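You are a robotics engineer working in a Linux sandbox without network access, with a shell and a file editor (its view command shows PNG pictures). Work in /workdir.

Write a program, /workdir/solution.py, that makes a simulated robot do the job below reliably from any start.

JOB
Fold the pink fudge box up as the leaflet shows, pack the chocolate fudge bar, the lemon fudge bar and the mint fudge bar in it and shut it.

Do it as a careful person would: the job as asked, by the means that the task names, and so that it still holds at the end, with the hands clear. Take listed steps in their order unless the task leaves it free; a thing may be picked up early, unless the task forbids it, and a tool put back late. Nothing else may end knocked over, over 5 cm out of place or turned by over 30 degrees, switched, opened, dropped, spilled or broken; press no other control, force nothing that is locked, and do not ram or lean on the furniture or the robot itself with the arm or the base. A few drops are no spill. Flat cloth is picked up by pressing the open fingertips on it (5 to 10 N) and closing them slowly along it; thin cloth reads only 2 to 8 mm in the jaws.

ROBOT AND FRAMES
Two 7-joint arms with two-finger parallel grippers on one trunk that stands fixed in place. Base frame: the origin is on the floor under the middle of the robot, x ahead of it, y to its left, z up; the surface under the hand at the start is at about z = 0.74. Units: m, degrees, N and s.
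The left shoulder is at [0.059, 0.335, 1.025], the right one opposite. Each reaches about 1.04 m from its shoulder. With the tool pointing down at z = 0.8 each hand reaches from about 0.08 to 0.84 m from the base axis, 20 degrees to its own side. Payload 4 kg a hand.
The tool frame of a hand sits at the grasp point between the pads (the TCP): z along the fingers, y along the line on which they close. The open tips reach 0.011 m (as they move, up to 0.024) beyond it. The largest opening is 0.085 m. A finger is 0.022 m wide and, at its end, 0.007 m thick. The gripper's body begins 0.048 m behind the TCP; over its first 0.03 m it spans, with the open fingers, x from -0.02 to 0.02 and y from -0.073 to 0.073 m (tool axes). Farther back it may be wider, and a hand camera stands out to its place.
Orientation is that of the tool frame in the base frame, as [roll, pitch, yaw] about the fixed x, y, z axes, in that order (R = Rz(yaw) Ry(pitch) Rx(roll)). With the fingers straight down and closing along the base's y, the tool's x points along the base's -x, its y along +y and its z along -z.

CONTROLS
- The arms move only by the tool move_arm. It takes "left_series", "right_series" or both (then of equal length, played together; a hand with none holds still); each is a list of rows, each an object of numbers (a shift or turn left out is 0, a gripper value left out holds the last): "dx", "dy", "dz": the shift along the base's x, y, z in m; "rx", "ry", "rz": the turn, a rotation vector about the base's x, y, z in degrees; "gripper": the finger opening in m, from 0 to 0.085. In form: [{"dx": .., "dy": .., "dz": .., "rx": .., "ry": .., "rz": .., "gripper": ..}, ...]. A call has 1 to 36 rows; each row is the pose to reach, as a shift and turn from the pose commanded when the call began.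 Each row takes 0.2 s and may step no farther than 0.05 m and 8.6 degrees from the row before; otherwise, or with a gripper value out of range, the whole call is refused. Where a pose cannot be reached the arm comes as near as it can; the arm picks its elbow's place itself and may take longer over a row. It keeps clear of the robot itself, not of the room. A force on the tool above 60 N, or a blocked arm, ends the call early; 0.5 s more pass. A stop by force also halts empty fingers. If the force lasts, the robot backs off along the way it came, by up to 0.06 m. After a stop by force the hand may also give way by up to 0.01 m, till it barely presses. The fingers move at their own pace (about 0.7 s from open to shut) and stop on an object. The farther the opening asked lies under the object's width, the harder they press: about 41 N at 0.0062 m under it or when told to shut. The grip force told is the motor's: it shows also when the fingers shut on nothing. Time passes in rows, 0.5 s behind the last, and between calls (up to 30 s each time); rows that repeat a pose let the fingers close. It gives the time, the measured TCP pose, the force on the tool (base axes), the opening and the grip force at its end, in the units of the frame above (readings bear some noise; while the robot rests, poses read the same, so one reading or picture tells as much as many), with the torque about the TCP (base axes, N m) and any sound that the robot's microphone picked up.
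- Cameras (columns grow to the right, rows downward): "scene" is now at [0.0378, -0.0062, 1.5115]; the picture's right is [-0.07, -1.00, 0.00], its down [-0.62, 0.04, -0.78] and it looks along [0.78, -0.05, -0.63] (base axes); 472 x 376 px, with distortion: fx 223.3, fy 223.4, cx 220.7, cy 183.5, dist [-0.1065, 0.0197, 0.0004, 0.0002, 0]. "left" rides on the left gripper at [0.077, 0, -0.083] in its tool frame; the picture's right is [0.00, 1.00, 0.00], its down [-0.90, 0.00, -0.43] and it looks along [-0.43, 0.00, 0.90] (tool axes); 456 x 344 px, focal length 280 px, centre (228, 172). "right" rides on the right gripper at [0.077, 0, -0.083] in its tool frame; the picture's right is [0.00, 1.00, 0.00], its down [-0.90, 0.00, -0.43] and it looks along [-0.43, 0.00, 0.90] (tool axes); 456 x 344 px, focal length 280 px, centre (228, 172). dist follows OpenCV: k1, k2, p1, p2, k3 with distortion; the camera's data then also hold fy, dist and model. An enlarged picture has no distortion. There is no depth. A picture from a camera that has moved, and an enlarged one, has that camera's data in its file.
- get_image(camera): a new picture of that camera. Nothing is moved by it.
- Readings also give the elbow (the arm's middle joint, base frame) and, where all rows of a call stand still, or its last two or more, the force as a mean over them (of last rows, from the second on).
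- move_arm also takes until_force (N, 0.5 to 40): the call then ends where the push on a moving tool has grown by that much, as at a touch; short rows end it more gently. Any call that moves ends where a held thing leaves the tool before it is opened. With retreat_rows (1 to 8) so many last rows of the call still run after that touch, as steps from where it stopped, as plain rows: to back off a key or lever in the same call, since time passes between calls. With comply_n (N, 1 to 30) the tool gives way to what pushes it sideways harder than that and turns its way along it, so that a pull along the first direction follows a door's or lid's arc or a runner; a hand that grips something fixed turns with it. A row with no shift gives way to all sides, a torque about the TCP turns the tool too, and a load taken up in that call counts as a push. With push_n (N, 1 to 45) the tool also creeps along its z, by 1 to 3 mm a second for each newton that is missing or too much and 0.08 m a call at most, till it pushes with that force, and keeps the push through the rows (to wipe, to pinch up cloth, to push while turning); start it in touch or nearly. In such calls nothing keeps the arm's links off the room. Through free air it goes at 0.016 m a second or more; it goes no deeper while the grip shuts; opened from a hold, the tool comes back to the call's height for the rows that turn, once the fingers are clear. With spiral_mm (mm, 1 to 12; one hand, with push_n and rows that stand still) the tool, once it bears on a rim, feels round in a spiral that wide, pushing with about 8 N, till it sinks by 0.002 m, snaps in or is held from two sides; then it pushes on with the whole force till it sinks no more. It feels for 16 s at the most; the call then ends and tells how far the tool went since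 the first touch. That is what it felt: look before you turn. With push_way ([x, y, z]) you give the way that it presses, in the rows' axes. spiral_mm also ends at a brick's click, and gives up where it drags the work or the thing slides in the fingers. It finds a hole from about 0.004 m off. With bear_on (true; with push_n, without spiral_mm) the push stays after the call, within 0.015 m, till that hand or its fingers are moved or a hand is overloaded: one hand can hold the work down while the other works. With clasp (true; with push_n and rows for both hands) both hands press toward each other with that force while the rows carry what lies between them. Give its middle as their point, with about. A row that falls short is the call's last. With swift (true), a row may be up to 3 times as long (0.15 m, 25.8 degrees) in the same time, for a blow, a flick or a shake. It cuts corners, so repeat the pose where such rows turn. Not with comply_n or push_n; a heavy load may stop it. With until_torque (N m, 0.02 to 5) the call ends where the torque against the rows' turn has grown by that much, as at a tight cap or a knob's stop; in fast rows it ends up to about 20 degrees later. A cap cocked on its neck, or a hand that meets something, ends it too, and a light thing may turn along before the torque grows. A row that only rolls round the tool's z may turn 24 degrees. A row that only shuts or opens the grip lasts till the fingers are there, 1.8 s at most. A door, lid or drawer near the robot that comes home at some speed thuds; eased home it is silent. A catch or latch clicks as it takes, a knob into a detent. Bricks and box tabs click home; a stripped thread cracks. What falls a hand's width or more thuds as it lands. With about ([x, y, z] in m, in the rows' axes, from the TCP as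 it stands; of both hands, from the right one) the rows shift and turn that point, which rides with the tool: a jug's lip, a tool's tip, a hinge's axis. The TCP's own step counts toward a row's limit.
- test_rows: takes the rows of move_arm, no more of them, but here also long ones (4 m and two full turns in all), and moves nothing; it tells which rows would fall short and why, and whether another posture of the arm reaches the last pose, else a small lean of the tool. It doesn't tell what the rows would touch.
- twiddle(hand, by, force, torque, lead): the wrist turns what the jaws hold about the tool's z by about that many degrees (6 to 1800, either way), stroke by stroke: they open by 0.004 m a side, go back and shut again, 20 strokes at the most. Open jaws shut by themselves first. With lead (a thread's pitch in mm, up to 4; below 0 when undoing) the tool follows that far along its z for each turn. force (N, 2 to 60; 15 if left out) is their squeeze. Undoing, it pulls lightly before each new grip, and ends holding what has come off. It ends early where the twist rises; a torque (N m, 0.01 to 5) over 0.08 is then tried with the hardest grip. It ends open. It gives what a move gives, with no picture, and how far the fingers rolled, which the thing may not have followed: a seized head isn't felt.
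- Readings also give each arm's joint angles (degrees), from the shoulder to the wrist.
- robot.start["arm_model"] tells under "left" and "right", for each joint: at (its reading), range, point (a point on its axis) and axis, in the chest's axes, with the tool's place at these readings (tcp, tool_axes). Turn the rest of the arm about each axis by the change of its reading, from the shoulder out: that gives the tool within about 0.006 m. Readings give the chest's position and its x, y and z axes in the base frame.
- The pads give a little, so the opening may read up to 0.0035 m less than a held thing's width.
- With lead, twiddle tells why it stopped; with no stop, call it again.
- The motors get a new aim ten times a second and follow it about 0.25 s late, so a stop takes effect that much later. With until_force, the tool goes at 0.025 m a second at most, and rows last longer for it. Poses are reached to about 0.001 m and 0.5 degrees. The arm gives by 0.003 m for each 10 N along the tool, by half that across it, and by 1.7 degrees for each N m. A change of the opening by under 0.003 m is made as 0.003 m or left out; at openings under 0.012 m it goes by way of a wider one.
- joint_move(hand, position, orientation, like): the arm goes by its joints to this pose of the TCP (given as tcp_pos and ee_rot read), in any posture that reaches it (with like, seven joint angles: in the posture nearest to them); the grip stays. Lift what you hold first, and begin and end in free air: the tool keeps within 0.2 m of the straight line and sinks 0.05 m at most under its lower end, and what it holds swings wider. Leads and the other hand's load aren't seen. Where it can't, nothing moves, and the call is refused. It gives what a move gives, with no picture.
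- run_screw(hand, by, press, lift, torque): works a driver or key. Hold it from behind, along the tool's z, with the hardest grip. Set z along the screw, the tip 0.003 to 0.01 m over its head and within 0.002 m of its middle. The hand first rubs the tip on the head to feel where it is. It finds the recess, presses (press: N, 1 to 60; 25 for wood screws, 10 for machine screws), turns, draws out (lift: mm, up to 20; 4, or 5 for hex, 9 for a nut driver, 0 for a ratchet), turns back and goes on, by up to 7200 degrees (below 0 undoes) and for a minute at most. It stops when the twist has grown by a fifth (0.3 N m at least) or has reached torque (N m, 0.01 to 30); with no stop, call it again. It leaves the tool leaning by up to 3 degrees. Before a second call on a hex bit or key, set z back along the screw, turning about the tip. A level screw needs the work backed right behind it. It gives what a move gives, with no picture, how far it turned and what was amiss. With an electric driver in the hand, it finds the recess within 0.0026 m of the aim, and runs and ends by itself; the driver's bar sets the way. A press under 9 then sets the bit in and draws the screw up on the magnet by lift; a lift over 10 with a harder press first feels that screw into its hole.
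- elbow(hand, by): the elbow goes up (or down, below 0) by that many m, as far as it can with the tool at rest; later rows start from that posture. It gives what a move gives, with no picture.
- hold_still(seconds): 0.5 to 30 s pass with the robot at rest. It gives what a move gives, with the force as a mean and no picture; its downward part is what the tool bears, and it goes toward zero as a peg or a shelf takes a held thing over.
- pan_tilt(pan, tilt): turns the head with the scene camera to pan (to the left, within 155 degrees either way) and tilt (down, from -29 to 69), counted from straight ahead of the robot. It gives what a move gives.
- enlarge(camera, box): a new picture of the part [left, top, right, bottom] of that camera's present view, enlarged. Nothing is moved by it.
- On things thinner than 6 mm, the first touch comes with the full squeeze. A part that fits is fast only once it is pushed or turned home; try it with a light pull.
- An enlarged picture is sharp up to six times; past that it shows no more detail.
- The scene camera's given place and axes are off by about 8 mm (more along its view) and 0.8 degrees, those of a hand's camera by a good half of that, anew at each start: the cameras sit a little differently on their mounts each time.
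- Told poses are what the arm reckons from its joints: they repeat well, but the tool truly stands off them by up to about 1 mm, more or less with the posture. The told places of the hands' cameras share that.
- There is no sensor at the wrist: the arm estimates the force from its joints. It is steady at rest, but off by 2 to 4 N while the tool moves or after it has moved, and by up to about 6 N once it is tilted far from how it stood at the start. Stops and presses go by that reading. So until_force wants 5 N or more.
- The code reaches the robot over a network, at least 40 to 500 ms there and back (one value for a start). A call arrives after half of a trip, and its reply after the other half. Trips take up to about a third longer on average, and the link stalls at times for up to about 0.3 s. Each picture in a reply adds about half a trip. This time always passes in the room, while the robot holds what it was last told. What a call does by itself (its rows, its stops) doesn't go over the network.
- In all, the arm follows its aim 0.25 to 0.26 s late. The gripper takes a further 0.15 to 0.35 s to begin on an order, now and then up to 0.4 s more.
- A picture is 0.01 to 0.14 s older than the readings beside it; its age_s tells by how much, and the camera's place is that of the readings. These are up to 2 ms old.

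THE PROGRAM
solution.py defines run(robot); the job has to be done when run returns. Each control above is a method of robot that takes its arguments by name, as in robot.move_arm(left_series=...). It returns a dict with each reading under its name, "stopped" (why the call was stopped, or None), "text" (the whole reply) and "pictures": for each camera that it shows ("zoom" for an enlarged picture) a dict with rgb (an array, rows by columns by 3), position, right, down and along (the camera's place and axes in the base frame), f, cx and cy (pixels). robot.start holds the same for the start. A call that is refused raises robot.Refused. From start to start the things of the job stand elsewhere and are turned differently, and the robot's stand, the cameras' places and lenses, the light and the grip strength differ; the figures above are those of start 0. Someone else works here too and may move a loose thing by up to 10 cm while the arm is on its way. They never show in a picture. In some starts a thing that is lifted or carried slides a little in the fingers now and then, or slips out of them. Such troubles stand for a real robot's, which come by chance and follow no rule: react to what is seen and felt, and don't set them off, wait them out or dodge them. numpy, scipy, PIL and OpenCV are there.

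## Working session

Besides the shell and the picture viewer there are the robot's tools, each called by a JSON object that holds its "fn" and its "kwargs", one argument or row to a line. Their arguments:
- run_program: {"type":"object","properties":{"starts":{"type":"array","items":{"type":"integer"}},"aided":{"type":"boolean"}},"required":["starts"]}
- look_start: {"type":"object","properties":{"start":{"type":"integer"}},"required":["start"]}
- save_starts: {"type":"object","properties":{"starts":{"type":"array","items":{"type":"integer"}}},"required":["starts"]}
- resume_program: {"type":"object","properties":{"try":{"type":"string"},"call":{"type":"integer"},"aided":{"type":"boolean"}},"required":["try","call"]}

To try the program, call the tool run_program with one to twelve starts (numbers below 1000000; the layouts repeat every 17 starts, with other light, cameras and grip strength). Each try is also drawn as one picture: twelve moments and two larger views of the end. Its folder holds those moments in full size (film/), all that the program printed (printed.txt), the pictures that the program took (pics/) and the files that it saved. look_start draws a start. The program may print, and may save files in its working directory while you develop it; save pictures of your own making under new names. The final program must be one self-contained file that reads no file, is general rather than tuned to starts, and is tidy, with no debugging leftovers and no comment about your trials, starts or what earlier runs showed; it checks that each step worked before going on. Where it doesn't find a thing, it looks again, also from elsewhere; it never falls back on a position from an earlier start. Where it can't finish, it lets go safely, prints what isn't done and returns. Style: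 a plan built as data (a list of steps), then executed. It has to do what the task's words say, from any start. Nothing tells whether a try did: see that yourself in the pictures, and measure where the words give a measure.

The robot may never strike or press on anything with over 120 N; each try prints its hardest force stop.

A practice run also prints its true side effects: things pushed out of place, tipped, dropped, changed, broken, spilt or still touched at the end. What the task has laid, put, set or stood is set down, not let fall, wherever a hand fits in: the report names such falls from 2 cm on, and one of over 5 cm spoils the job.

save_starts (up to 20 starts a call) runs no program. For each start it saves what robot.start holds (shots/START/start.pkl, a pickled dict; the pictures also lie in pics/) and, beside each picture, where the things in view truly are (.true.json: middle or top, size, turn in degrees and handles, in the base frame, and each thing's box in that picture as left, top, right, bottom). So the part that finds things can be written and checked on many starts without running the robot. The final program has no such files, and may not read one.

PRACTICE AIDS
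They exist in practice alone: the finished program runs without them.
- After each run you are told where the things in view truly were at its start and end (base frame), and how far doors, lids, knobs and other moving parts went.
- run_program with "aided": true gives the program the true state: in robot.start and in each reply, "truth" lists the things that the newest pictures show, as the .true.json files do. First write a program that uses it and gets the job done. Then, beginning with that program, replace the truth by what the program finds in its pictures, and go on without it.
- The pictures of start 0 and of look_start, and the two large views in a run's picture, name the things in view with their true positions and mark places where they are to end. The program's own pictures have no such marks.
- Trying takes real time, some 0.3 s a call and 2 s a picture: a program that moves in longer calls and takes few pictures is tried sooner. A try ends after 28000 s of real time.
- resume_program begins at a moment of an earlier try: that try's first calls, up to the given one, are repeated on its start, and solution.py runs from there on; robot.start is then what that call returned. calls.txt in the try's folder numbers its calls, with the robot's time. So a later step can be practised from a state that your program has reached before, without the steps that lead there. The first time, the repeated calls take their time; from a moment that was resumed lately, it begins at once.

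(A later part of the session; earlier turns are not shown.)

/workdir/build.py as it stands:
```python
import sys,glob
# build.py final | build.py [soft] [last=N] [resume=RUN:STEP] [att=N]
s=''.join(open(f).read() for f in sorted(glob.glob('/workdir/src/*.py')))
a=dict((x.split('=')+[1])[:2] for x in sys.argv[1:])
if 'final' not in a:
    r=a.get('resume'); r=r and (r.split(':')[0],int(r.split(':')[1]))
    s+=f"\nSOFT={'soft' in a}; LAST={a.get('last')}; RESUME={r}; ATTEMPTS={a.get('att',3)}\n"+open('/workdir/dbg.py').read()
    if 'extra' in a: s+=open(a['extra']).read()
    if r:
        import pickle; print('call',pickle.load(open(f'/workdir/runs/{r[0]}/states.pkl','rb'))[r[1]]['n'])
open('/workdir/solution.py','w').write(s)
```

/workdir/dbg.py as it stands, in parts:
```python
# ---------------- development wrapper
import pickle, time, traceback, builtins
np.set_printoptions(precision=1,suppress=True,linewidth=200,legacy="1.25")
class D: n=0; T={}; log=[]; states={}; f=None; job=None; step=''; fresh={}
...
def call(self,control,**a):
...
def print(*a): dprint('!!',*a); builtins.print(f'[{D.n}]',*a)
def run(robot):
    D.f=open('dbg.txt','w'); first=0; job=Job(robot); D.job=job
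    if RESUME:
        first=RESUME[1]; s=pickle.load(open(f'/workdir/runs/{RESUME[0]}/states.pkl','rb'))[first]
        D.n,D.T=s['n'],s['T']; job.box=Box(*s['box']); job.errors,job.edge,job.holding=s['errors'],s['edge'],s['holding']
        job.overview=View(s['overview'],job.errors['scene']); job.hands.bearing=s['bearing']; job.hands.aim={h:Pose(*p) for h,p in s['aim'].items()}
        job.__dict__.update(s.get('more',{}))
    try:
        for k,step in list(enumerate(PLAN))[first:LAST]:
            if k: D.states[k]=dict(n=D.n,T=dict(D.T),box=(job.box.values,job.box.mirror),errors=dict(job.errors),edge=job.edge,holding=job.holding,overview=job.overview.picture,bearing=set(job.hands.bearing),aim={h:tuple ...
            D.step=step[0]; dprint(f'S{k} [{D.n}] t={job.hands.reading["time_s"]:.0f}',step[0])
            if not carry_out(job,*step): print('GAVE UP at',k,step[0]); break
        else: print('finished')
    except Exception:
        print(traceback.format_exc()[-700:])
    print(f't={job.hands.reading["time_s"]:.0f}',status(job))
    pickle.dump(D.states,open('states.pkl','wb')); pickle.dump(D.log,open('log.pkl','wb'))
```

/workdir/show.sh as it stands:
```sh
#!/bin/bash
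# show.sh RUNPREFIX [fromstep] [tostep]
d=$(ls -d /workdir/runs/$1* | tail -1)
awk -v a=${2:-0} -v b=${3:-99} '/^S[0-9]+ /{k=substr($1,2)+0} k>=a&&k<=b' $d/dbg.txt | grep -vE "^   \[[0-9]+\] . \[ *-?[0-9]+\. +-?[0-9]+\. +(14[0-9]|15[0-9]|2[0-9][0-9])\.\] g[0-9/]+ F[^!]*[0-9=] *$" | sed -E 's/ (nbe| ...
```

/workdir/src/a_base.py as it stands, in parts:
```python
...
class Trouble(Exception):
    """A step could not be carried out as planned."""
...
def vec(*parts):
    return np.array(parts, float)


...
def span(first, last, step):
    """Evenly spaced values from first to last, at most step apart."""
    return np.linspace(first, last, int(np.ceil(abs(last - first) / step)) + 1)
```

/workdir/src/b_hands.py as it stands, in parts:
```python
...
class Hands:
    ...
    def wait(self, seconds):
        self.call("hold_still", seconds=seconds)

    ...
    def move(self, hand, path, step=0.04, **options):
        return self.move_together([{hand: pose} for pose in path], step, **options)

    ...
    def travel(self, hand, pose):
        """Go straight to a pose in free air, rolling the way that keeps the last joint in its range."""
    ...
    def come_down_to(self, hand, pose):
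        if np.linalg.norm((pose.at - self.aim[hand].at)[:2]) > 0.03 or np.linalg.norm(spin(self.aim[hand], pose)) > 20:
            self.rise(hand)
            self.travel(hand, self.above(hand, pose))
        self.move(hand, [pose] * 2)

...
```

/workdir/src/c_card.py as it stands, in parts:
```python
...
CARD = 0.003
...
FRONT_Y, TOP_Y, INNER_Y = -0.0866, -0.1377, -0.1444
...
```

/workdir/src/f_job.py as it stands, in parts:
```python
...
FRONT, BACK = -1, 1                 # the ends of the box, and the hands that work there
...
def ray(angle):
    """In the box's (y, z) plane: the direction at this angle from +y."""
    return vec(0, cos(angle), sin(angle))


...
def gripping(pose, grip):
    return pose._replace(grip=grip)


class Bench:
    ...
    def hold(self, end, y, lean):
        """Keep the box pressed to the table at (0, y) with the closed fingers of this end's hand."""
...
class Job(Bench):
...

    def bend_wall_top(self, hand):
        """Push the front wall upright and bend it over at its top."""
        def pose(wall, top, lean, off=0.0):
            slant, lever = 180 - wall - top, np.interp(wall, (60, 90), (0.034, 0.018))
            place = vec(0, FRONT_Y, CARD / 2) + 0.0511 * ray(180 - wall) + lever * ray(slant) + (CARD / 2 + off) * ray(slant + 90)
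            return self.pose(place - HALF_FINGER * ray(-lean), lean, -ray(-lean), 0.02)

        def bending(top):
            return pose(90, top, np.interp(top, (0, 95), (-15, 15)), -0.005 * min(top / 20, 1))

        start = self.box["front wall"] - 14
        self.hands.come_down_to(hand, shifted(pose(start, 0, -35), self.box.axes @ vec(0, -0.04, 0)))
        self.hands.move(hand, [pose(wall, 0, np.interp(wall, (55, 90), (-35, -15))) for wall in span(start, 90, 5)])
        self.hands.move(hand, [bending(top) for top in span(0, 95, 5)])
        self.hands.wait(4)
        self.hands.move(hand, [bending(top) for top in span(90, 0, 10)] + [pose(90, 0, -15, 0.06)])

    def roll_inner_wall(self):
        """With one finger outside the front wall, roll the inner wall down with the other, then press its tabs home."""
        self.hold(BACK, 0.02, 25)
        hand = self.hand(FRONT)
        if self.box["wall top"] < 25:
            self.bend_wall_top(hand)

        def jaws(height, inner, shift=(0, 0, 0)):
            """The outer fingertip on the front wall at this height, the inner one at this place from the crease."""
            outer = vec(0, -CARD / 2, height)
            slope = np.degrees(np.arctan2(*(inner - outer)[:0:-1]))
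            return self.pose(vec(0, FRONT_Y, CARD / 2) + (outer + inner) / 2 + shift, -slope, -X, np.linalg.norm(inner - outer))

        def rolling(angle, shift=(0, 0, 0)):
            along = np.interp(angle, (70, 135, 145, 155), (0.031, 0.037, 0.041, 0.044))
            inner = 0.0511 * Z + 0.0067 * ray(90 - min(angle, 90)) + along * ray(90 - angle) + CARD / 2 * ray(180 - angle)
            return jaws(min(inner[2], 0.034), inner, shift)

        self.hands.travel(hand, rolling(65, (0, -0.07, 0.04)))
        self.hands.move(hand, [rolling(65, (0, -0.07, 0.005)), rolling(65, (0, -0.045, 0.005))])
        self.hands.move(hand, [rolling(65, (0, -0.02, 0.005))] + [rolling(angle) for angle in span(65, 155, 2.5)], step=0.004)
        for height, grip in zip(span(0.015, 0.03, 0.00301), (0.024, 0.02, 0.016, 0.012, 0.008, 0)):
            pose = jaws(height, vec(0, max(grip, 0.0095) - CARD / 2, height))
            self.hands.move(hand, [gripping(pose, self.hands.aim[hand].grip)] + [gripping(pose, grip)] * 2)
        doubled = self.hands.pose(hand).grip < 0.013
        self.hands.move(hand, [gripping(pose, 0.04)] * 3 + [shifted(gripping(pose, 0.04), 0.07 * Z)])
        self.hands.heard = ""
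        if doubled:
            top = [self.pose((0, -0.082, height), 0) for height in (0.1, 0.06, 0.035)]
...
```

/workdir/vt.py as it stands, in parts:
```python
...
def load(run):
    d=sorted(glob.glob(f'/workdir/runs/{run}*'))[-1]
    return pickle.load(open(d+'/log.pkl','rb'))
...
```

```bash
cd /workdir; ./show.sh 053_start0 9 9 | head -36; echo; ./show.sh 053_start7 8 9 | head -52
```

```text
S9 [139] t=304 roll the inner wall over and lock it
 [141] r [-0 20 99] g0/33 F[2 1 -2] err [1.8 -0.1] 0.1 fw=38 fs=80 
 L[142] sup 332 0.83 err [1.6 -0.2] 0.1 fw=38 fs=80
 [143] r [-0 21 7] g0/30 F[0 -1 -1] err [1.6 -0.2] 0.1 fw=38 fs=80 
 [144] r [-2 19 7] g0/32 F[8 8 32] err [-0.3 -2.2] 0.1 fw=38 fs=80 
 L[145] sup 323 0.83 err [1 -0.9] 0.1 fw=38 fs=80
 [147] l [-0 -214 30] g20/0 F[-2 -0 1] err [1 -0.9] 0.1 fw=38 fs=80 
 [148] l [-1 -100 68] g20/1 F[-0 -3 -0] err [0 -1.9] 0.1 iw=2 fw=88 wt=3 fs=80 
 [149] l [-1 -81 61] g20/2 F[2 -4 17] err [0 -1.9] 0.1 nfe=114 iw=44 fw=92 wt=44 fs=81 ffe=98 
 [150] l [-1 -80 59] g20/1 F[1 -3 14] err [0 -1.9] 0.1 nfe=107 iw=46 fw=91 wt=51 fs=83 ffe=98 
 [151] l [-0 -159 68] g20/0 F[-2 0 1] err [0 -1.9] 0.1 iw=24 fw=52 wt=26 
 [152] l [-1 -141 94] g49/0 F[-1 -0 0] err [0 -1.9] 0.1 iw=24 fw=52 wt=26 
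 [153] l [-0 -116 58] g49/0 F[-1 -1 0] err [0 -1.9] 0.1 iw=25 fw=67 wt=29 
 [154] l [-0 -70 37] g39/3 F[-1 -3 5] err [-1 -1.9] 0.1 nfe=94 iw=62 fw=91 wt=59 ffe=94 
 [155] l [-1 -76 16] g27/3 F[-3 -4 5] err [-1 -1.9] 0.1 iw=97 fw=90 wt=57 
 [156] l [-1 -78 16] g24/4 F[-5 -3 0] err [-1 -1.9] 0.1 iw=102 fw=90 wt=57 
 [157] l [0 -80 18] g20/4 F[-1 -4 -3] err [-1 -1.9] 0.1 iw=108 fw=89 wt=56 
 [158] l [1 -82 21] g16/5 F[-1 -3 -3] err [-1 -1.9] 0.1 iw=113 fw=90 wt=55 
 [159] l [0 -83 24] g12/5 F[-0 -3 -3] err [-1 -1.9] 0.1 iw=120 fw=90 wt=53 
 [160] l [0 -85 26] g10/13 F[-3 -4 -8] err [-0.9 -2.9] 0.1 iw=121 fw=90 wt=57 
 [161] l [0 -85 26] g9/34 F[-5 -2 -12] err [-0.9 -2.9] 0.1 iw=121 fw=90 wt=58 
 [162] l [-0 -84 102] g40/0 F[-1 -0 -1] err [-0.9 -2.9] 0.1 iw=70 fw=52 wt=32 
 [163] l [-0 -82 59] g0/33 F[-2 0 1] err [-0.9 -2.9] 0.1 iw=80 fw=50 wt=36 
 [164] l [-1 -81 53] g0/31 F[9 -2 37] err [-0.9 -2.9] 0.1 iw=87 fw=50 wt=36 
 [165] l [-1 -80 53] g0/31 F[8 -1 36] err [-1.9 -2.9] 0.1 nfe=104 iw=87 fw=52 wt=36 ffe=104 
 [166] l [0 -82 99] g0/33 F[-0 -1 1] err [-1.9 -2.9] 0.1 iw=70 fw=51 wt=32 
 L[169] sup 317 0.74 front wall 38/51 err [0 -0.7] -0.3 iw=70 fw=51 wt=32
!! Could not roll the inner wall over and lock it: the front wall stands at 38 degrees only.
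 [170] r [4 24 12] g0/34 F[-1 0 -3] err [3 2.3] -0.3 iw=70 fw=51 wt=32 
 [171] r [4 24 62] g0/33 F[1 -0 -3] err [3 2.3] -0.3 iw=70 fw=51 wt=32 
 [175] r [-0 20 100] g0/33 F[2 0 -0] err [3 2.3] -0.3 iw=70 fw=51 wt=32 
 L[176] sup 340 0.74 err [-0.9 -0.4] -0.4 iw=70 fw=51 wt=32
 [177] r [-1 20 8] g0/33 F[1 -0 -1] err [-0.9 -0.4] -0.4 iw=70 fw=51 wt=32 
 [178] r [-2 19 7] g0/31 F[10 7 32] err [-1.9 -1.4] -0.4 iw=70 fw=51 wt=32 
 L[179] sup 326 0.74 err [-0.4 -0.5] -0.3 iw=70 fw=51 wt=32
 [180] l [-0 -140 93] g50/0 F[-1 -1 0] err [-0.4 -1.5] -0.3 iw=70 fw=51 wt=32 

S8 [123] t=272 fold the front wall up
 [124] r [2 -23 16] g0/29 F[1 -1 -1] err [0.8 -1 ] -0.2 ns=82 fs=81 
 [125] r [2 -23 67] g0/29 F[1 -0 1] err [0.8 -1 ] -0.2 ns=82 fs=81 
 [129] r [82 -24 92] g40/0 F[-0 0 0] err [0.8 -1 ] -0.2 ns=82 fs=81 
 L[130] sup 295 0.84 err [-0.2 0.5] -0.1 ns=82 fs=81
 [131] r [83 -24 62] g40/0 F[-1 0 -0] err [-0.2 0.5] -0.1 ns=82 fs=81 
 [132] r [82 -24 22] g40/0 F[0 -1 1] err [-0.2 0.5] -0.1 ns=82 fs=81 
 [133] r [82 -24 20] g3/31 F[0 -1 0] err [0.8 0.5] -0.1 fs=81 
 [134] r [82 -88 70] g3/31 F[1 2 2] err [0.7 -62.5] 0.9 fw=70 fs=81 bw=-2 wt=3 
 [135] r [82 -88 69] g3/30 F[1 2 1] err [0.7 -61.5] 0.9 fw=71 fs=81 bw=-2 wt=3 
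 [136] r [82 -24 112] g40/0 F[1 0 0] err [-0.2 0.5] -0.1 fw=38 fs=81 
 L[139] sup 377 0.86 front wall 39/38 err [0.8 1 ] -0.1 fw=38 fs=81
S9 [139] t=313 roll the inner wall over and lock it
 [141] l [-0 21 100] g0/29 F[-1 0 1] err [0.8 1 ] -0.1 fw=38 fs=81 
 L[142] sup 322 0.85 err [0.8 1.1] -0.1 fw=38 fs=81
 [143] l [-0 20 8] g0/29 F[-1 1 -0] err [0.8 1.1] -0.1 fw=38 fs=81 
 [144] l [-1 20 7] g0/26 F[5 3 32] err [0.8 1.1] -0.1 fw=38 fs=81 
 L[145] sup 311 0.85 err [0.9 1.1] -0.1 fw=38 fs=81
 [147] r [-1 -214 30] g20/0 F[-0 -1 2] err [0.9 1.1] -0.1 fw=38 fs=81 
 [148] r [-1 -100 69] g20/1 F[-0 -1 2] err [0.9 1.1] -0.1 iw=2 fw=88 fs=81 wt=3 
 [149] r [-3 -82 60] g20/0 F[1 -7 15] err [0.9 1.1] -0.1 nfe=150 iw=2 ns=70 fw=105 fs=70 wt=11 ffe=151 
 [150] r [-3 -79 59] g20/0 F[-1 -2 12] err [0.9 1.1] -0.1 nfe=148 iw=2 ns=63 fw=108 fs=63 wt=7 ffe=148 
 [151] r [-1 -158 68] g20/0 F[1 -0 0] err [0.9 1.1] -0.1 ns=70 fw=61 fs=68 wt=3 
 [152] r [-1 -140 93] g49/0 F[-0 1 -0] err [0.9 1.1] -0.1 ns=70 fw=61 fs=68 wt=3 
 [153] r [1 -116 57] g49/0 F[-0 2 -0] err [0.9 1.1] -0.1 ns=70 fw=58 fs=68 wt=2 
 [154] r [-0 -68 36] g40/0 F[-0 -2 4] err [0.9 1.1] -0.1 nfe=96 iw=5 ns=70 fw=92 fs=68 wt=8 ffe=96 
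 [155] r [-1 -69 35] g29/4 F[6 -3 31] err [-0.1 1.1] -0.1 nfe=109 ns=70 fw=96 fs=68 wt=3 ffe=107 
 [156] r [-0 -72 35] g25/2 F[5 -1 27] err [-0.1 1.1] -0.1 nfe=107 ns=70 fw=96 fs=68 wt=2 ffe=105 
 [157] r [-1 -74 35] g20/2 F[3 -1 23] err [-0.1 1.1] -0.1 nfe=102 ns=70 fw=94 fs=68 wt=2 ffe=101 
 [158] r [-1 -77 35] g17/2 F[3 -1 19] err [-0.1 1.1] -0.1 nfe=99 ns=70 fw=93 fs=68 ffe=98 
 [159] r [-1 -81 36] g12/2 F[2 -2 16] err [-0.1 1.1] -0.1 ns=70 fw=91 fs=68 
 [160] r [-1 -83 36] g9/1 F[2 -1 11] err [-0.1 1.1] -0.1 ns=70 fw=91 fs=68 
 [161] r [-1 -85 36] g3/31 F[-1 -3 6] err [-0.1 1.1] -0.1 nfe=93 iw=-2 ns=70 fw=91 fs=68 
 [162] r [1 -83 103] g40/0 F[-1 0 -1] err [-0.1 0.1] -0.1 iw=2 ns=70 fw=78 fs=68 wt=4 
 [163] r [-2 -72 88] g3/32 F[4 -0 38] err [-0.1 0.1] -0.1 nfe=148 iw=-11 ns=68 fw=105 fs=68 wt=-6 ffe=145 
 [164] r [-4 -70 64] g3/31 F[2 4 38] err [-0.1 0.1] -0.1 nfe=148 iw=-11 ns=64 fw=108 fs=64 wt=-9 ffe=147 
 [165] r [-5 -69 64] g3/30 F[2 5 37] err [-0.1 0.1] -0.1 nfe=146 iw=-11 ns=62 fw=109 fs=62 wt=-10 ffe=146 
 [166] r [-3 -86 91] g3/31 F[-7 0 -13] err [-0.1 1.1] -1.1 ns=70 fw=82 fs=68 bw=8 
 [167] r [-2 -83 131] g3/31 F[-7 4 -20] err [1 5.1] -1.1 iw=5 ns=70 fw=59 fs=68 bw=22 wt=4 
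 [168] r [17 -194 163] g3/31 F[0 1 -0] err [22.2 -109.3] 0.9 lid=10 iw=8 ns=70 fw=50 fs=68 bw=20 wt=2 fbe=70 stopped in row 5 (left hand): the force on the tool passed it
!! Could not roll the inner wall over and lock it: stopped in row 5 (left hand): the force on the tool passed its limit at 60 N (the readings are from after the stop)
 [169] r [18 -193 164] g15/0 F[0 -0 -1] err [24.3 -103.3] -0.1 iw=7 ns=70 fw=52 fs=68 fbe=70 
 [171] l [-1 18 38] g0/29 F[-1 0 -1] err [24.3 -103.3] -0.1 iw=7 ns=70 fw=52 fs=68 bw=3 fbe=70 
 [172] l [-1 19 88] g0/30 F[-0 0 -0] err [24.3 -103.3] -0.1 iw=7 ns=70 fw=52 fs=68 bw=3 fbe=70 
 [176] l [0 20 100] g0/29 F[-2 0 2] err [24.3 -103.3] -0.1 iw=7 ns=70 fw=52 fs=68 bw=3 fbe=70 
 L[177] sup 261 0.73 err [12 -6.2] -1.4 iw=7 ns=70 fw=52 fs=68 bw=3 fbe=70
 [180] l [-1 21 100] g0/29 F[-1 -0 -1] err [12 -6.2] -1.4 iw=7 ns=70 fw=51 fs=68 bw=3 fbe=70 
 L[181] sup 305 0.64 err [11.9 -6.1] -1.3 iw=7 ns=70 fw=51 fs=68 bw=3 fbe=70
 [182] l [0 20 8] g0/29 F[0 1 1] err [11.9 -6.1] -1.3 iw=7 ns=70 fw=51 fs=68 bw=3 fbe=70 
 [183] l [-1 20 7] g0/26 F[7 5 32] err [11.9 -6.1] -1.3 iw=7 ns=70 fw=51 fs=68 bw=4 fbe=70 
 L[184] sup 296 0.65 err [12.4 -6.6] -1.1 iw=7 ns=70 fw=51 fs=68 bw=4 fbe=70
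 [186] r [-0 -213 30] g20/0 F[-0 1 1] err [11.4 -6.6] -2.1 iw=7 ns=70 fw=51 fs=68 bw=4 fbe=70 
```

```bash
cd /workdir
python3 - <<'E'
s=open('src/f_job.py').read()
a=s.index("    def bend_wall_top(self, hand):")
b=s.index("    def roll_inner_wall(self):")
s=s[:a]+'''    def bend_wall_top(self, hand):
        """Pinch the inner wall and the narrow wall top together, and bend both over at the front wall's upper crease."""
        wall = self.box["front wall"]

        def pose(top, grip, back=0.0):
            lowered = wall - 0.2 * top
            tip = vec(0, FRONT_Y, CARD / 2) + 0.0511 * ray(180 - lowered) + (0.0025 + back) * ray(180 - lowered - top)
            return gripping(self.pose(tip, lowered + top - 90), grip)

        self.hands.come_down_to(hand, pose(0, 0.03, 0.075))
        self.hands.move(hand, [pose(0, 0.03)] * 3 + [pose(0, 0)] * 2, step=0.02)
        if not 0.001 < self.hands.pose(hand).grip < 0.008:
            raise Trouble("the fingers did not get the card")
        self.hands.move(hand, [pose(top, 0) for top in span(0, 90, 5)])
        self.hands.wait(4)
        self.hands.move(hand, [pose(top, 0) for top in span(90, 50, 5)] + [pose(50, 0.03)] * 2 + [pose(50, 0.03, 0.075)])

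'''+s[b:]
s=s.replace('''        self.hold(BACK, 0.02, 25)
        hand = self.hand(FRONT)''','''        self.hold(BACK, 0.02, 35)
        hand = self.hand(FRONT)''')
s=s.replace('''        self.hands.travel(hand, rolling(65, (0, -0.07, 0.04)))
        self.hands.move(hand, [rolling(65, (0, -0.07, 0.005)), rolling(65, (0, -0.045, 0.005))])
''','''        self.hands.come_down_to(hand, rolling(65, (0, -0.105, 0.005)))
        self.hands.move(hand, [rolling(65, (0, -0.045, 0.005))], step=0.008)
''')
open('src/f_job.py','w').write(s)
s=open('dbg.py').read()
s=s.replace('''first=RESUME[1]; s=pickle.load(open(f'/workdir/runs/{RESUME[0]}/states.pkl','rb'))[first]''','''import glob
        first=RESUME[1]; ss=[pickle.load(open(f,'rb')) for f in glob.glob(f'/workdir/runs/{RESUME[0]}*/states.pkl')]
        s=min((s[first] for s in ss if first in s),key=lambda s:np.linalg.norm(s['overview']['position']-robot.start['head'] if 0 else s['overview']['f']-job.hands.call('get_image',camera='scene')['pictures']['scene']['f']))''')
open('dbg.py','w').write(s)
s=open('build.py').read()
s=s.replace('''import pickle; print('call',pickle.load(open(f'/workdir/runs/{r[0]}/states.pkl','rb'))[r[1]]['n'])''','''import pickle
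        for f in glob.glob(f'/workdir/runs/{r[0]}*/states.pkl'): print(f,pickle.load(open(f,'rb')).get(r[1],{}).get('n'))''')
open('build.py','w').write(s)
s=open('dbg.py').read()
s=s.replace('''        s=min((s[first] for s in ss if first in s),key=lambda s:np.linalg.norm(s['overview']['position']-robot.start['head'] if 0 else s['overview']['f']-job.hands.call('get_image',camera='scene')['pictures']['scene']['f']))''','''        f=job.hands.call('get_image',camera='scene')['pictures']['scene']['f']
        s=min((s[first] for s in ss if first in s),key=lambda s:abs(s['overview']['f']-f))''')
s=s.replace("D.n,D.T=s['n'],s['T']","D.n,D.T=s['n']+1,s['T']")
open('dbg.py','w').write(s)
E
python3 build.py att=1 resume=053:9
```

```text
/workdir/runs/053_start7/states.pkl 139
/workdir/runs/053_start0/states.pkl 139
```

{"fn": "resume_program", "kwargs": {
  "try": "runs/053_start0",
  "call": 139,
  "aided": true
}}

```text
start 0: the program ran to its end; ended at 565 s after 119 calls; force stops 0; side effects: none; picture: runs/054_start0/film.png
truly, at the start (base frame, m): pink fudge box middle [0.633, 0.13, 0.741], turned 179.0 degrees; chocolate fudge bar middle [0.792, 0.218, 0.753], turned -78.0 degrees; pink fudge box inside top [0.633, 0.128, 0.743], turned 179.0 degrees; lemon fudge bar middle [0.806, 0.066, 0.753], turned -89.0 degrees; mint fudge bar middle [0.816, -0.294, 0.753], turned 15.0 degrees; pink fudge box right lid wing middle [0.531, -0.09, 0.741], turned to 0.0 degrees (shut 90.0, open 0.0); pink fudge box lid flap middle [0.626, -0.192, 0.741], turned to 0.0 degrees (shut 90.0, open 0.0); pink fudge box lid middle [0.628, -0.089, 0.741], turned to 0.0 degrees (shut 90.0, open 0.0); pink fudge box right front ear middle [0.528, 0.245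, 0.741], turned to -0.0 degrees (shut 90.0, open 0.0); pink fudge box right side middle [0.525, 0.132, 0.741], turned to -0.0 degrees (shut 90.0, open 0.0); pink fudge box right back ear middle [0.523, 0.021, 0.741], turned to 0.0 degrees (shut 90.0, open 0.0); pink fudge box front wall middle [0.635, 0.242, 0.741], turned to -0.0 degrees (shut 90.0, open 0.0); cake pillar middle [0.53, -0.395, 0.767], turned -90.0 degrees; pink fudge box wall top middle [0.636, 0.271, 0.741], turned to -0.0 degrees (shut 90.0, open 0.0); cake pillar middle [0.598, -0.395, 0.767], turned -90.0 degrees; pink fudge box inner wall middle [0.636, 0.3, 0.741], turned to -0.0 degrees (shut 90.0, open 0.0)
truly, at the end (base frame, m): pink fudge box middle [0.554, 0.131, 0.741], turned -180.0 degrees; chocolate fudge bar middle [0.792, 0.218, 0.753], turned -78.0 degrees; pink fudge box inside top [0.554, 0.13, 0.743], turned -180.0 degrees; lemon fudge bar middle [0.806, 0.066, 0.753], turned -89.0 degrees; mint fudge bar middle [0.816, -0.294, 0.753], turned 15.0 degrees; cake pillar middle [0.53, -0.457, 0.767], turned -90.0 degrees; small cake tier middle [0.54, -0.535, 0.764], turned -90.0 degrees; cake pillar middle [0.53, -0.395, 0.767], turned -90.0 degrees; cake pillar middle [0.598, -0.457, 0.767], turned -90.0 degrees; cake pillar middle [0.598, -0.395, 0.767], turned -90.0 degrees; letter o tile middle [0.678, 0.493, 0.753], turned -81.0 degrees; letter r tile middle [0.678, 0.55, 0.753], turned -86.0 degrees; pink fudge box inner wall middle [0.553, 0.223, 0.794], turned to 62.7 degrees (shut 90.0, open 0.0); pink fudge box right front ear middle [0.499, 0.215, 0.769], turned to 87.9 degrees (shut 90.0, open 0.0); pink fudge box front wall middle [0.553, 0.234, 0.762], turned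 to 52.0 degrees (shut 90.0, open 0.0); medium cake tier middle [0.73, -0.47, 0.782], turned -70.0 degrees
truly, parts that move: pink fudge box right lid wing turns from 90 (shut) to 0 (open) degrees: 0 at the start, 0 to 159.6 on the way, 93.3 at the end; pink fudge box lid flap turns from 90 (shut) to 0 (open) degrees: 0 at the start, 0 to 104.1 on the way, 55.1 at the end; pink fudge box lid turns from 90 (shut) to 0 (open) degrees: 0 at the start, -0.9 to 4.4 on the way, -0.6 at the end; pink fudge box right front ear turns from 90 (shut) to 0 (open) degrees: -0 at the start, -27.9 to 150.5 on the way, 87.9 at the end; pink fudge box right side turns from 90 (shut) to 0 (open) degrees: -0 at the start, -0 to 146.4 on the way, 86.8 at the end; pink fudge box right back ear turns from 90 (shut) to 0 (open) degrees: 0 at the start, -27.9 to 148.2 on the way, 86.4 at the end; pink fudge box front wall turns from 90 (shut) to 0 (open) degrees: -0 at the start, -0 to 90.6 on the way, 52 at the end; pink fudge box wall top turns from 90 (shut) to 0 (open) degrees: -0 at the start, -0 to 97.8 on the way, 52.8 at the end
[256] Could not pack the chocolate fudge bar: the fingers met something on their way down.
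[258] GAVE UP at 15 pack the chocolate fudge bar
[258] t=565 err [-0.3 -0.5] -0.6 nw=93 flap=55 nbe=86 bw=25 fwg=94 fbe=85 nfe=88 iw=63 ns=87 fw=52 wt=53 fs=86 ffe=86
```

```bash
cd /workdir; ./show.sh 054 9 9 | head -40
```

```text
S9 [140] t=304 roll the inner wall over and lock it
 [142] r [0 20 99] g0/33 F[1 0 -3] err [1.8 -0.1] 0.1 fw=38 fs=80 
 L[143] sup 322 0.83 err [1.6 -0.2] 0.1 fw=38 fs=80
 [144] r [0 20 9] g0/31 F[2 -1 1] err [1.6 -0.2] 0.1 fw=38 fs=80 
 [145] r [-1 20 9] g0/32 F[10 9 32] err [0.6 -1.2] 0.1 fw=38 fs=80 
 L[146] sup 318 0.83 err [1.3 -0.6] 0.1 fw=38 fs=80
 [148] l [0 -187 81] g30/0 F[-0 -2 1] err [0.3 -1.6] 0.1 fw=38 fs=80 
 [149] l [-0 -128 35] g3/36 F[-2 -1 1] err [0.3 -1.6] 0.1 fw=40 fs=80 
 [150] l [-0 -135 24] g3/36 F[-1 -2 4] err [0.3 -2.6] 0.1 iw=6 fw=24 wt=81 fs=80 
 [151] l [-0 -134 24] g3/36 F[-1 -3 2] err [0.3 -2.6] 0.1 iw=3 fw=24 wt=83 fs=80 
 [152] l [-0 -147 103] g30/0 F[-1 -0 -1] err [-0.7 -2.6] 0.1 fw=31 wt=46 fs=80 
 [155] l [-0 -176 57] g49/0 F[-2 -1 1] err [-0.7 -2.6] 0.1 fw=31 wt=46 fs=80 
 [156] l [-0 -116 57] g49/0 F[-1 -2 2] err [-0.7 -2.6] 0.1 iw=3 fw=59 wt=63 fs=80 
 [157] l [-1 -70 40] g40/4 F[-1 -4 10] err [-0.7 -2.6] 0.1 nfe=94 iw=25 fw=91 wt=88 ffe=100 
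 [158] l [-2 -76 16] g28/4 F[-1 -2 1] err [-0.7 -2.6] 0.1 iw=54 fw=90 wt=98 stopped in row 13 (left hand): the held thing left the tool
 [159] l [-1 -76 16] g28/4 F[-1 -4 5] err [-0.7 -2.6] 0.1 iw=54 fw=90 wt=98 
 [160] l [-1 -78 16] g24/6 F[-4 -3 0] err [-0.7 -2.6] 0.1 iw=60 fw=90 wt=97 
 [161] l [-0 -79 18] g22/12 F[-2 -4 -4] err [-0.7 -2.6] 0.1 iw=62 fw=90 wt=97 
 [162] l [-0 -81 20] g20/18 F[-4 -3 -7] err [-0.7 -2.6] 0.1 iw=72 fw=89 wt=90 
 [163] l [0 -84 23] g13/5 F[-2 -4 -5] err [-0.7 -2.6] 0.1 iw=103 fw=89 wt=71 
 [164] l [1 -85 26] g10/10 F[-2 -4 -5] err [-0.7 -2.6] 0.1 iw=109 fw=90 wt=69 
 [165] l [1 -86 27] g9/40 F[-4 -3 -9] err [-0.7 -2.6] 0.1 iw=110 fw=90 wt=70 
 [166] l [-0 -83 104] g40/0 F[-1 -0 -1] err [-0.7 -2.6] 0.1 iw=109 fw=90 wt=70 
 [167] l [-0 -82 60] g0/32 F[-1 0 1] err [-0.7 -2.6] 0.1 iw=109 fw=90 wt=70 
 [168] l [-2 -81 54] g0/32 F[8 -2 34] err [-1.7 -3.6] 0.1 iw=109 fw=90 wt=70 
 [169] l [-2 -81 54] g0/32 F[7 -2 34] err [-1.7 -3.6] 0.1 iw=108 fw=90 wt=70 
 [170] l [0 -82 100] g0/32 F[-2 -0 -1] err [-1.7 -3.6] 0.1 iw=108 fw=90 wt=70 
 L[173] sup 308 0.85 front wall 90/90 err [0.5 -0.8] -0.2 iw=108 fw=90 wt=70
```

```bash
cd /workdir && ls && wc -l src/*.py
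```

```text
__pycache__
build.py
dbg.py
dev.py
lay.py
lib.py
mont.py
pics
plan.py
rect.py
runs
shots
show.sh
solution.py
src
start0
t1.py
t2.py
t3.py
t4.py
t5.py
t6.py
t7.py
t8.py
v
vt.py
   49 src/a_base.py
  216 src/b_hands.py
  136 src/c_card.py
  185 src/d_sight.py
  103 src/e_table.py
  561 src/f_job.py
   48 src/g_run.py
 1298 total
```

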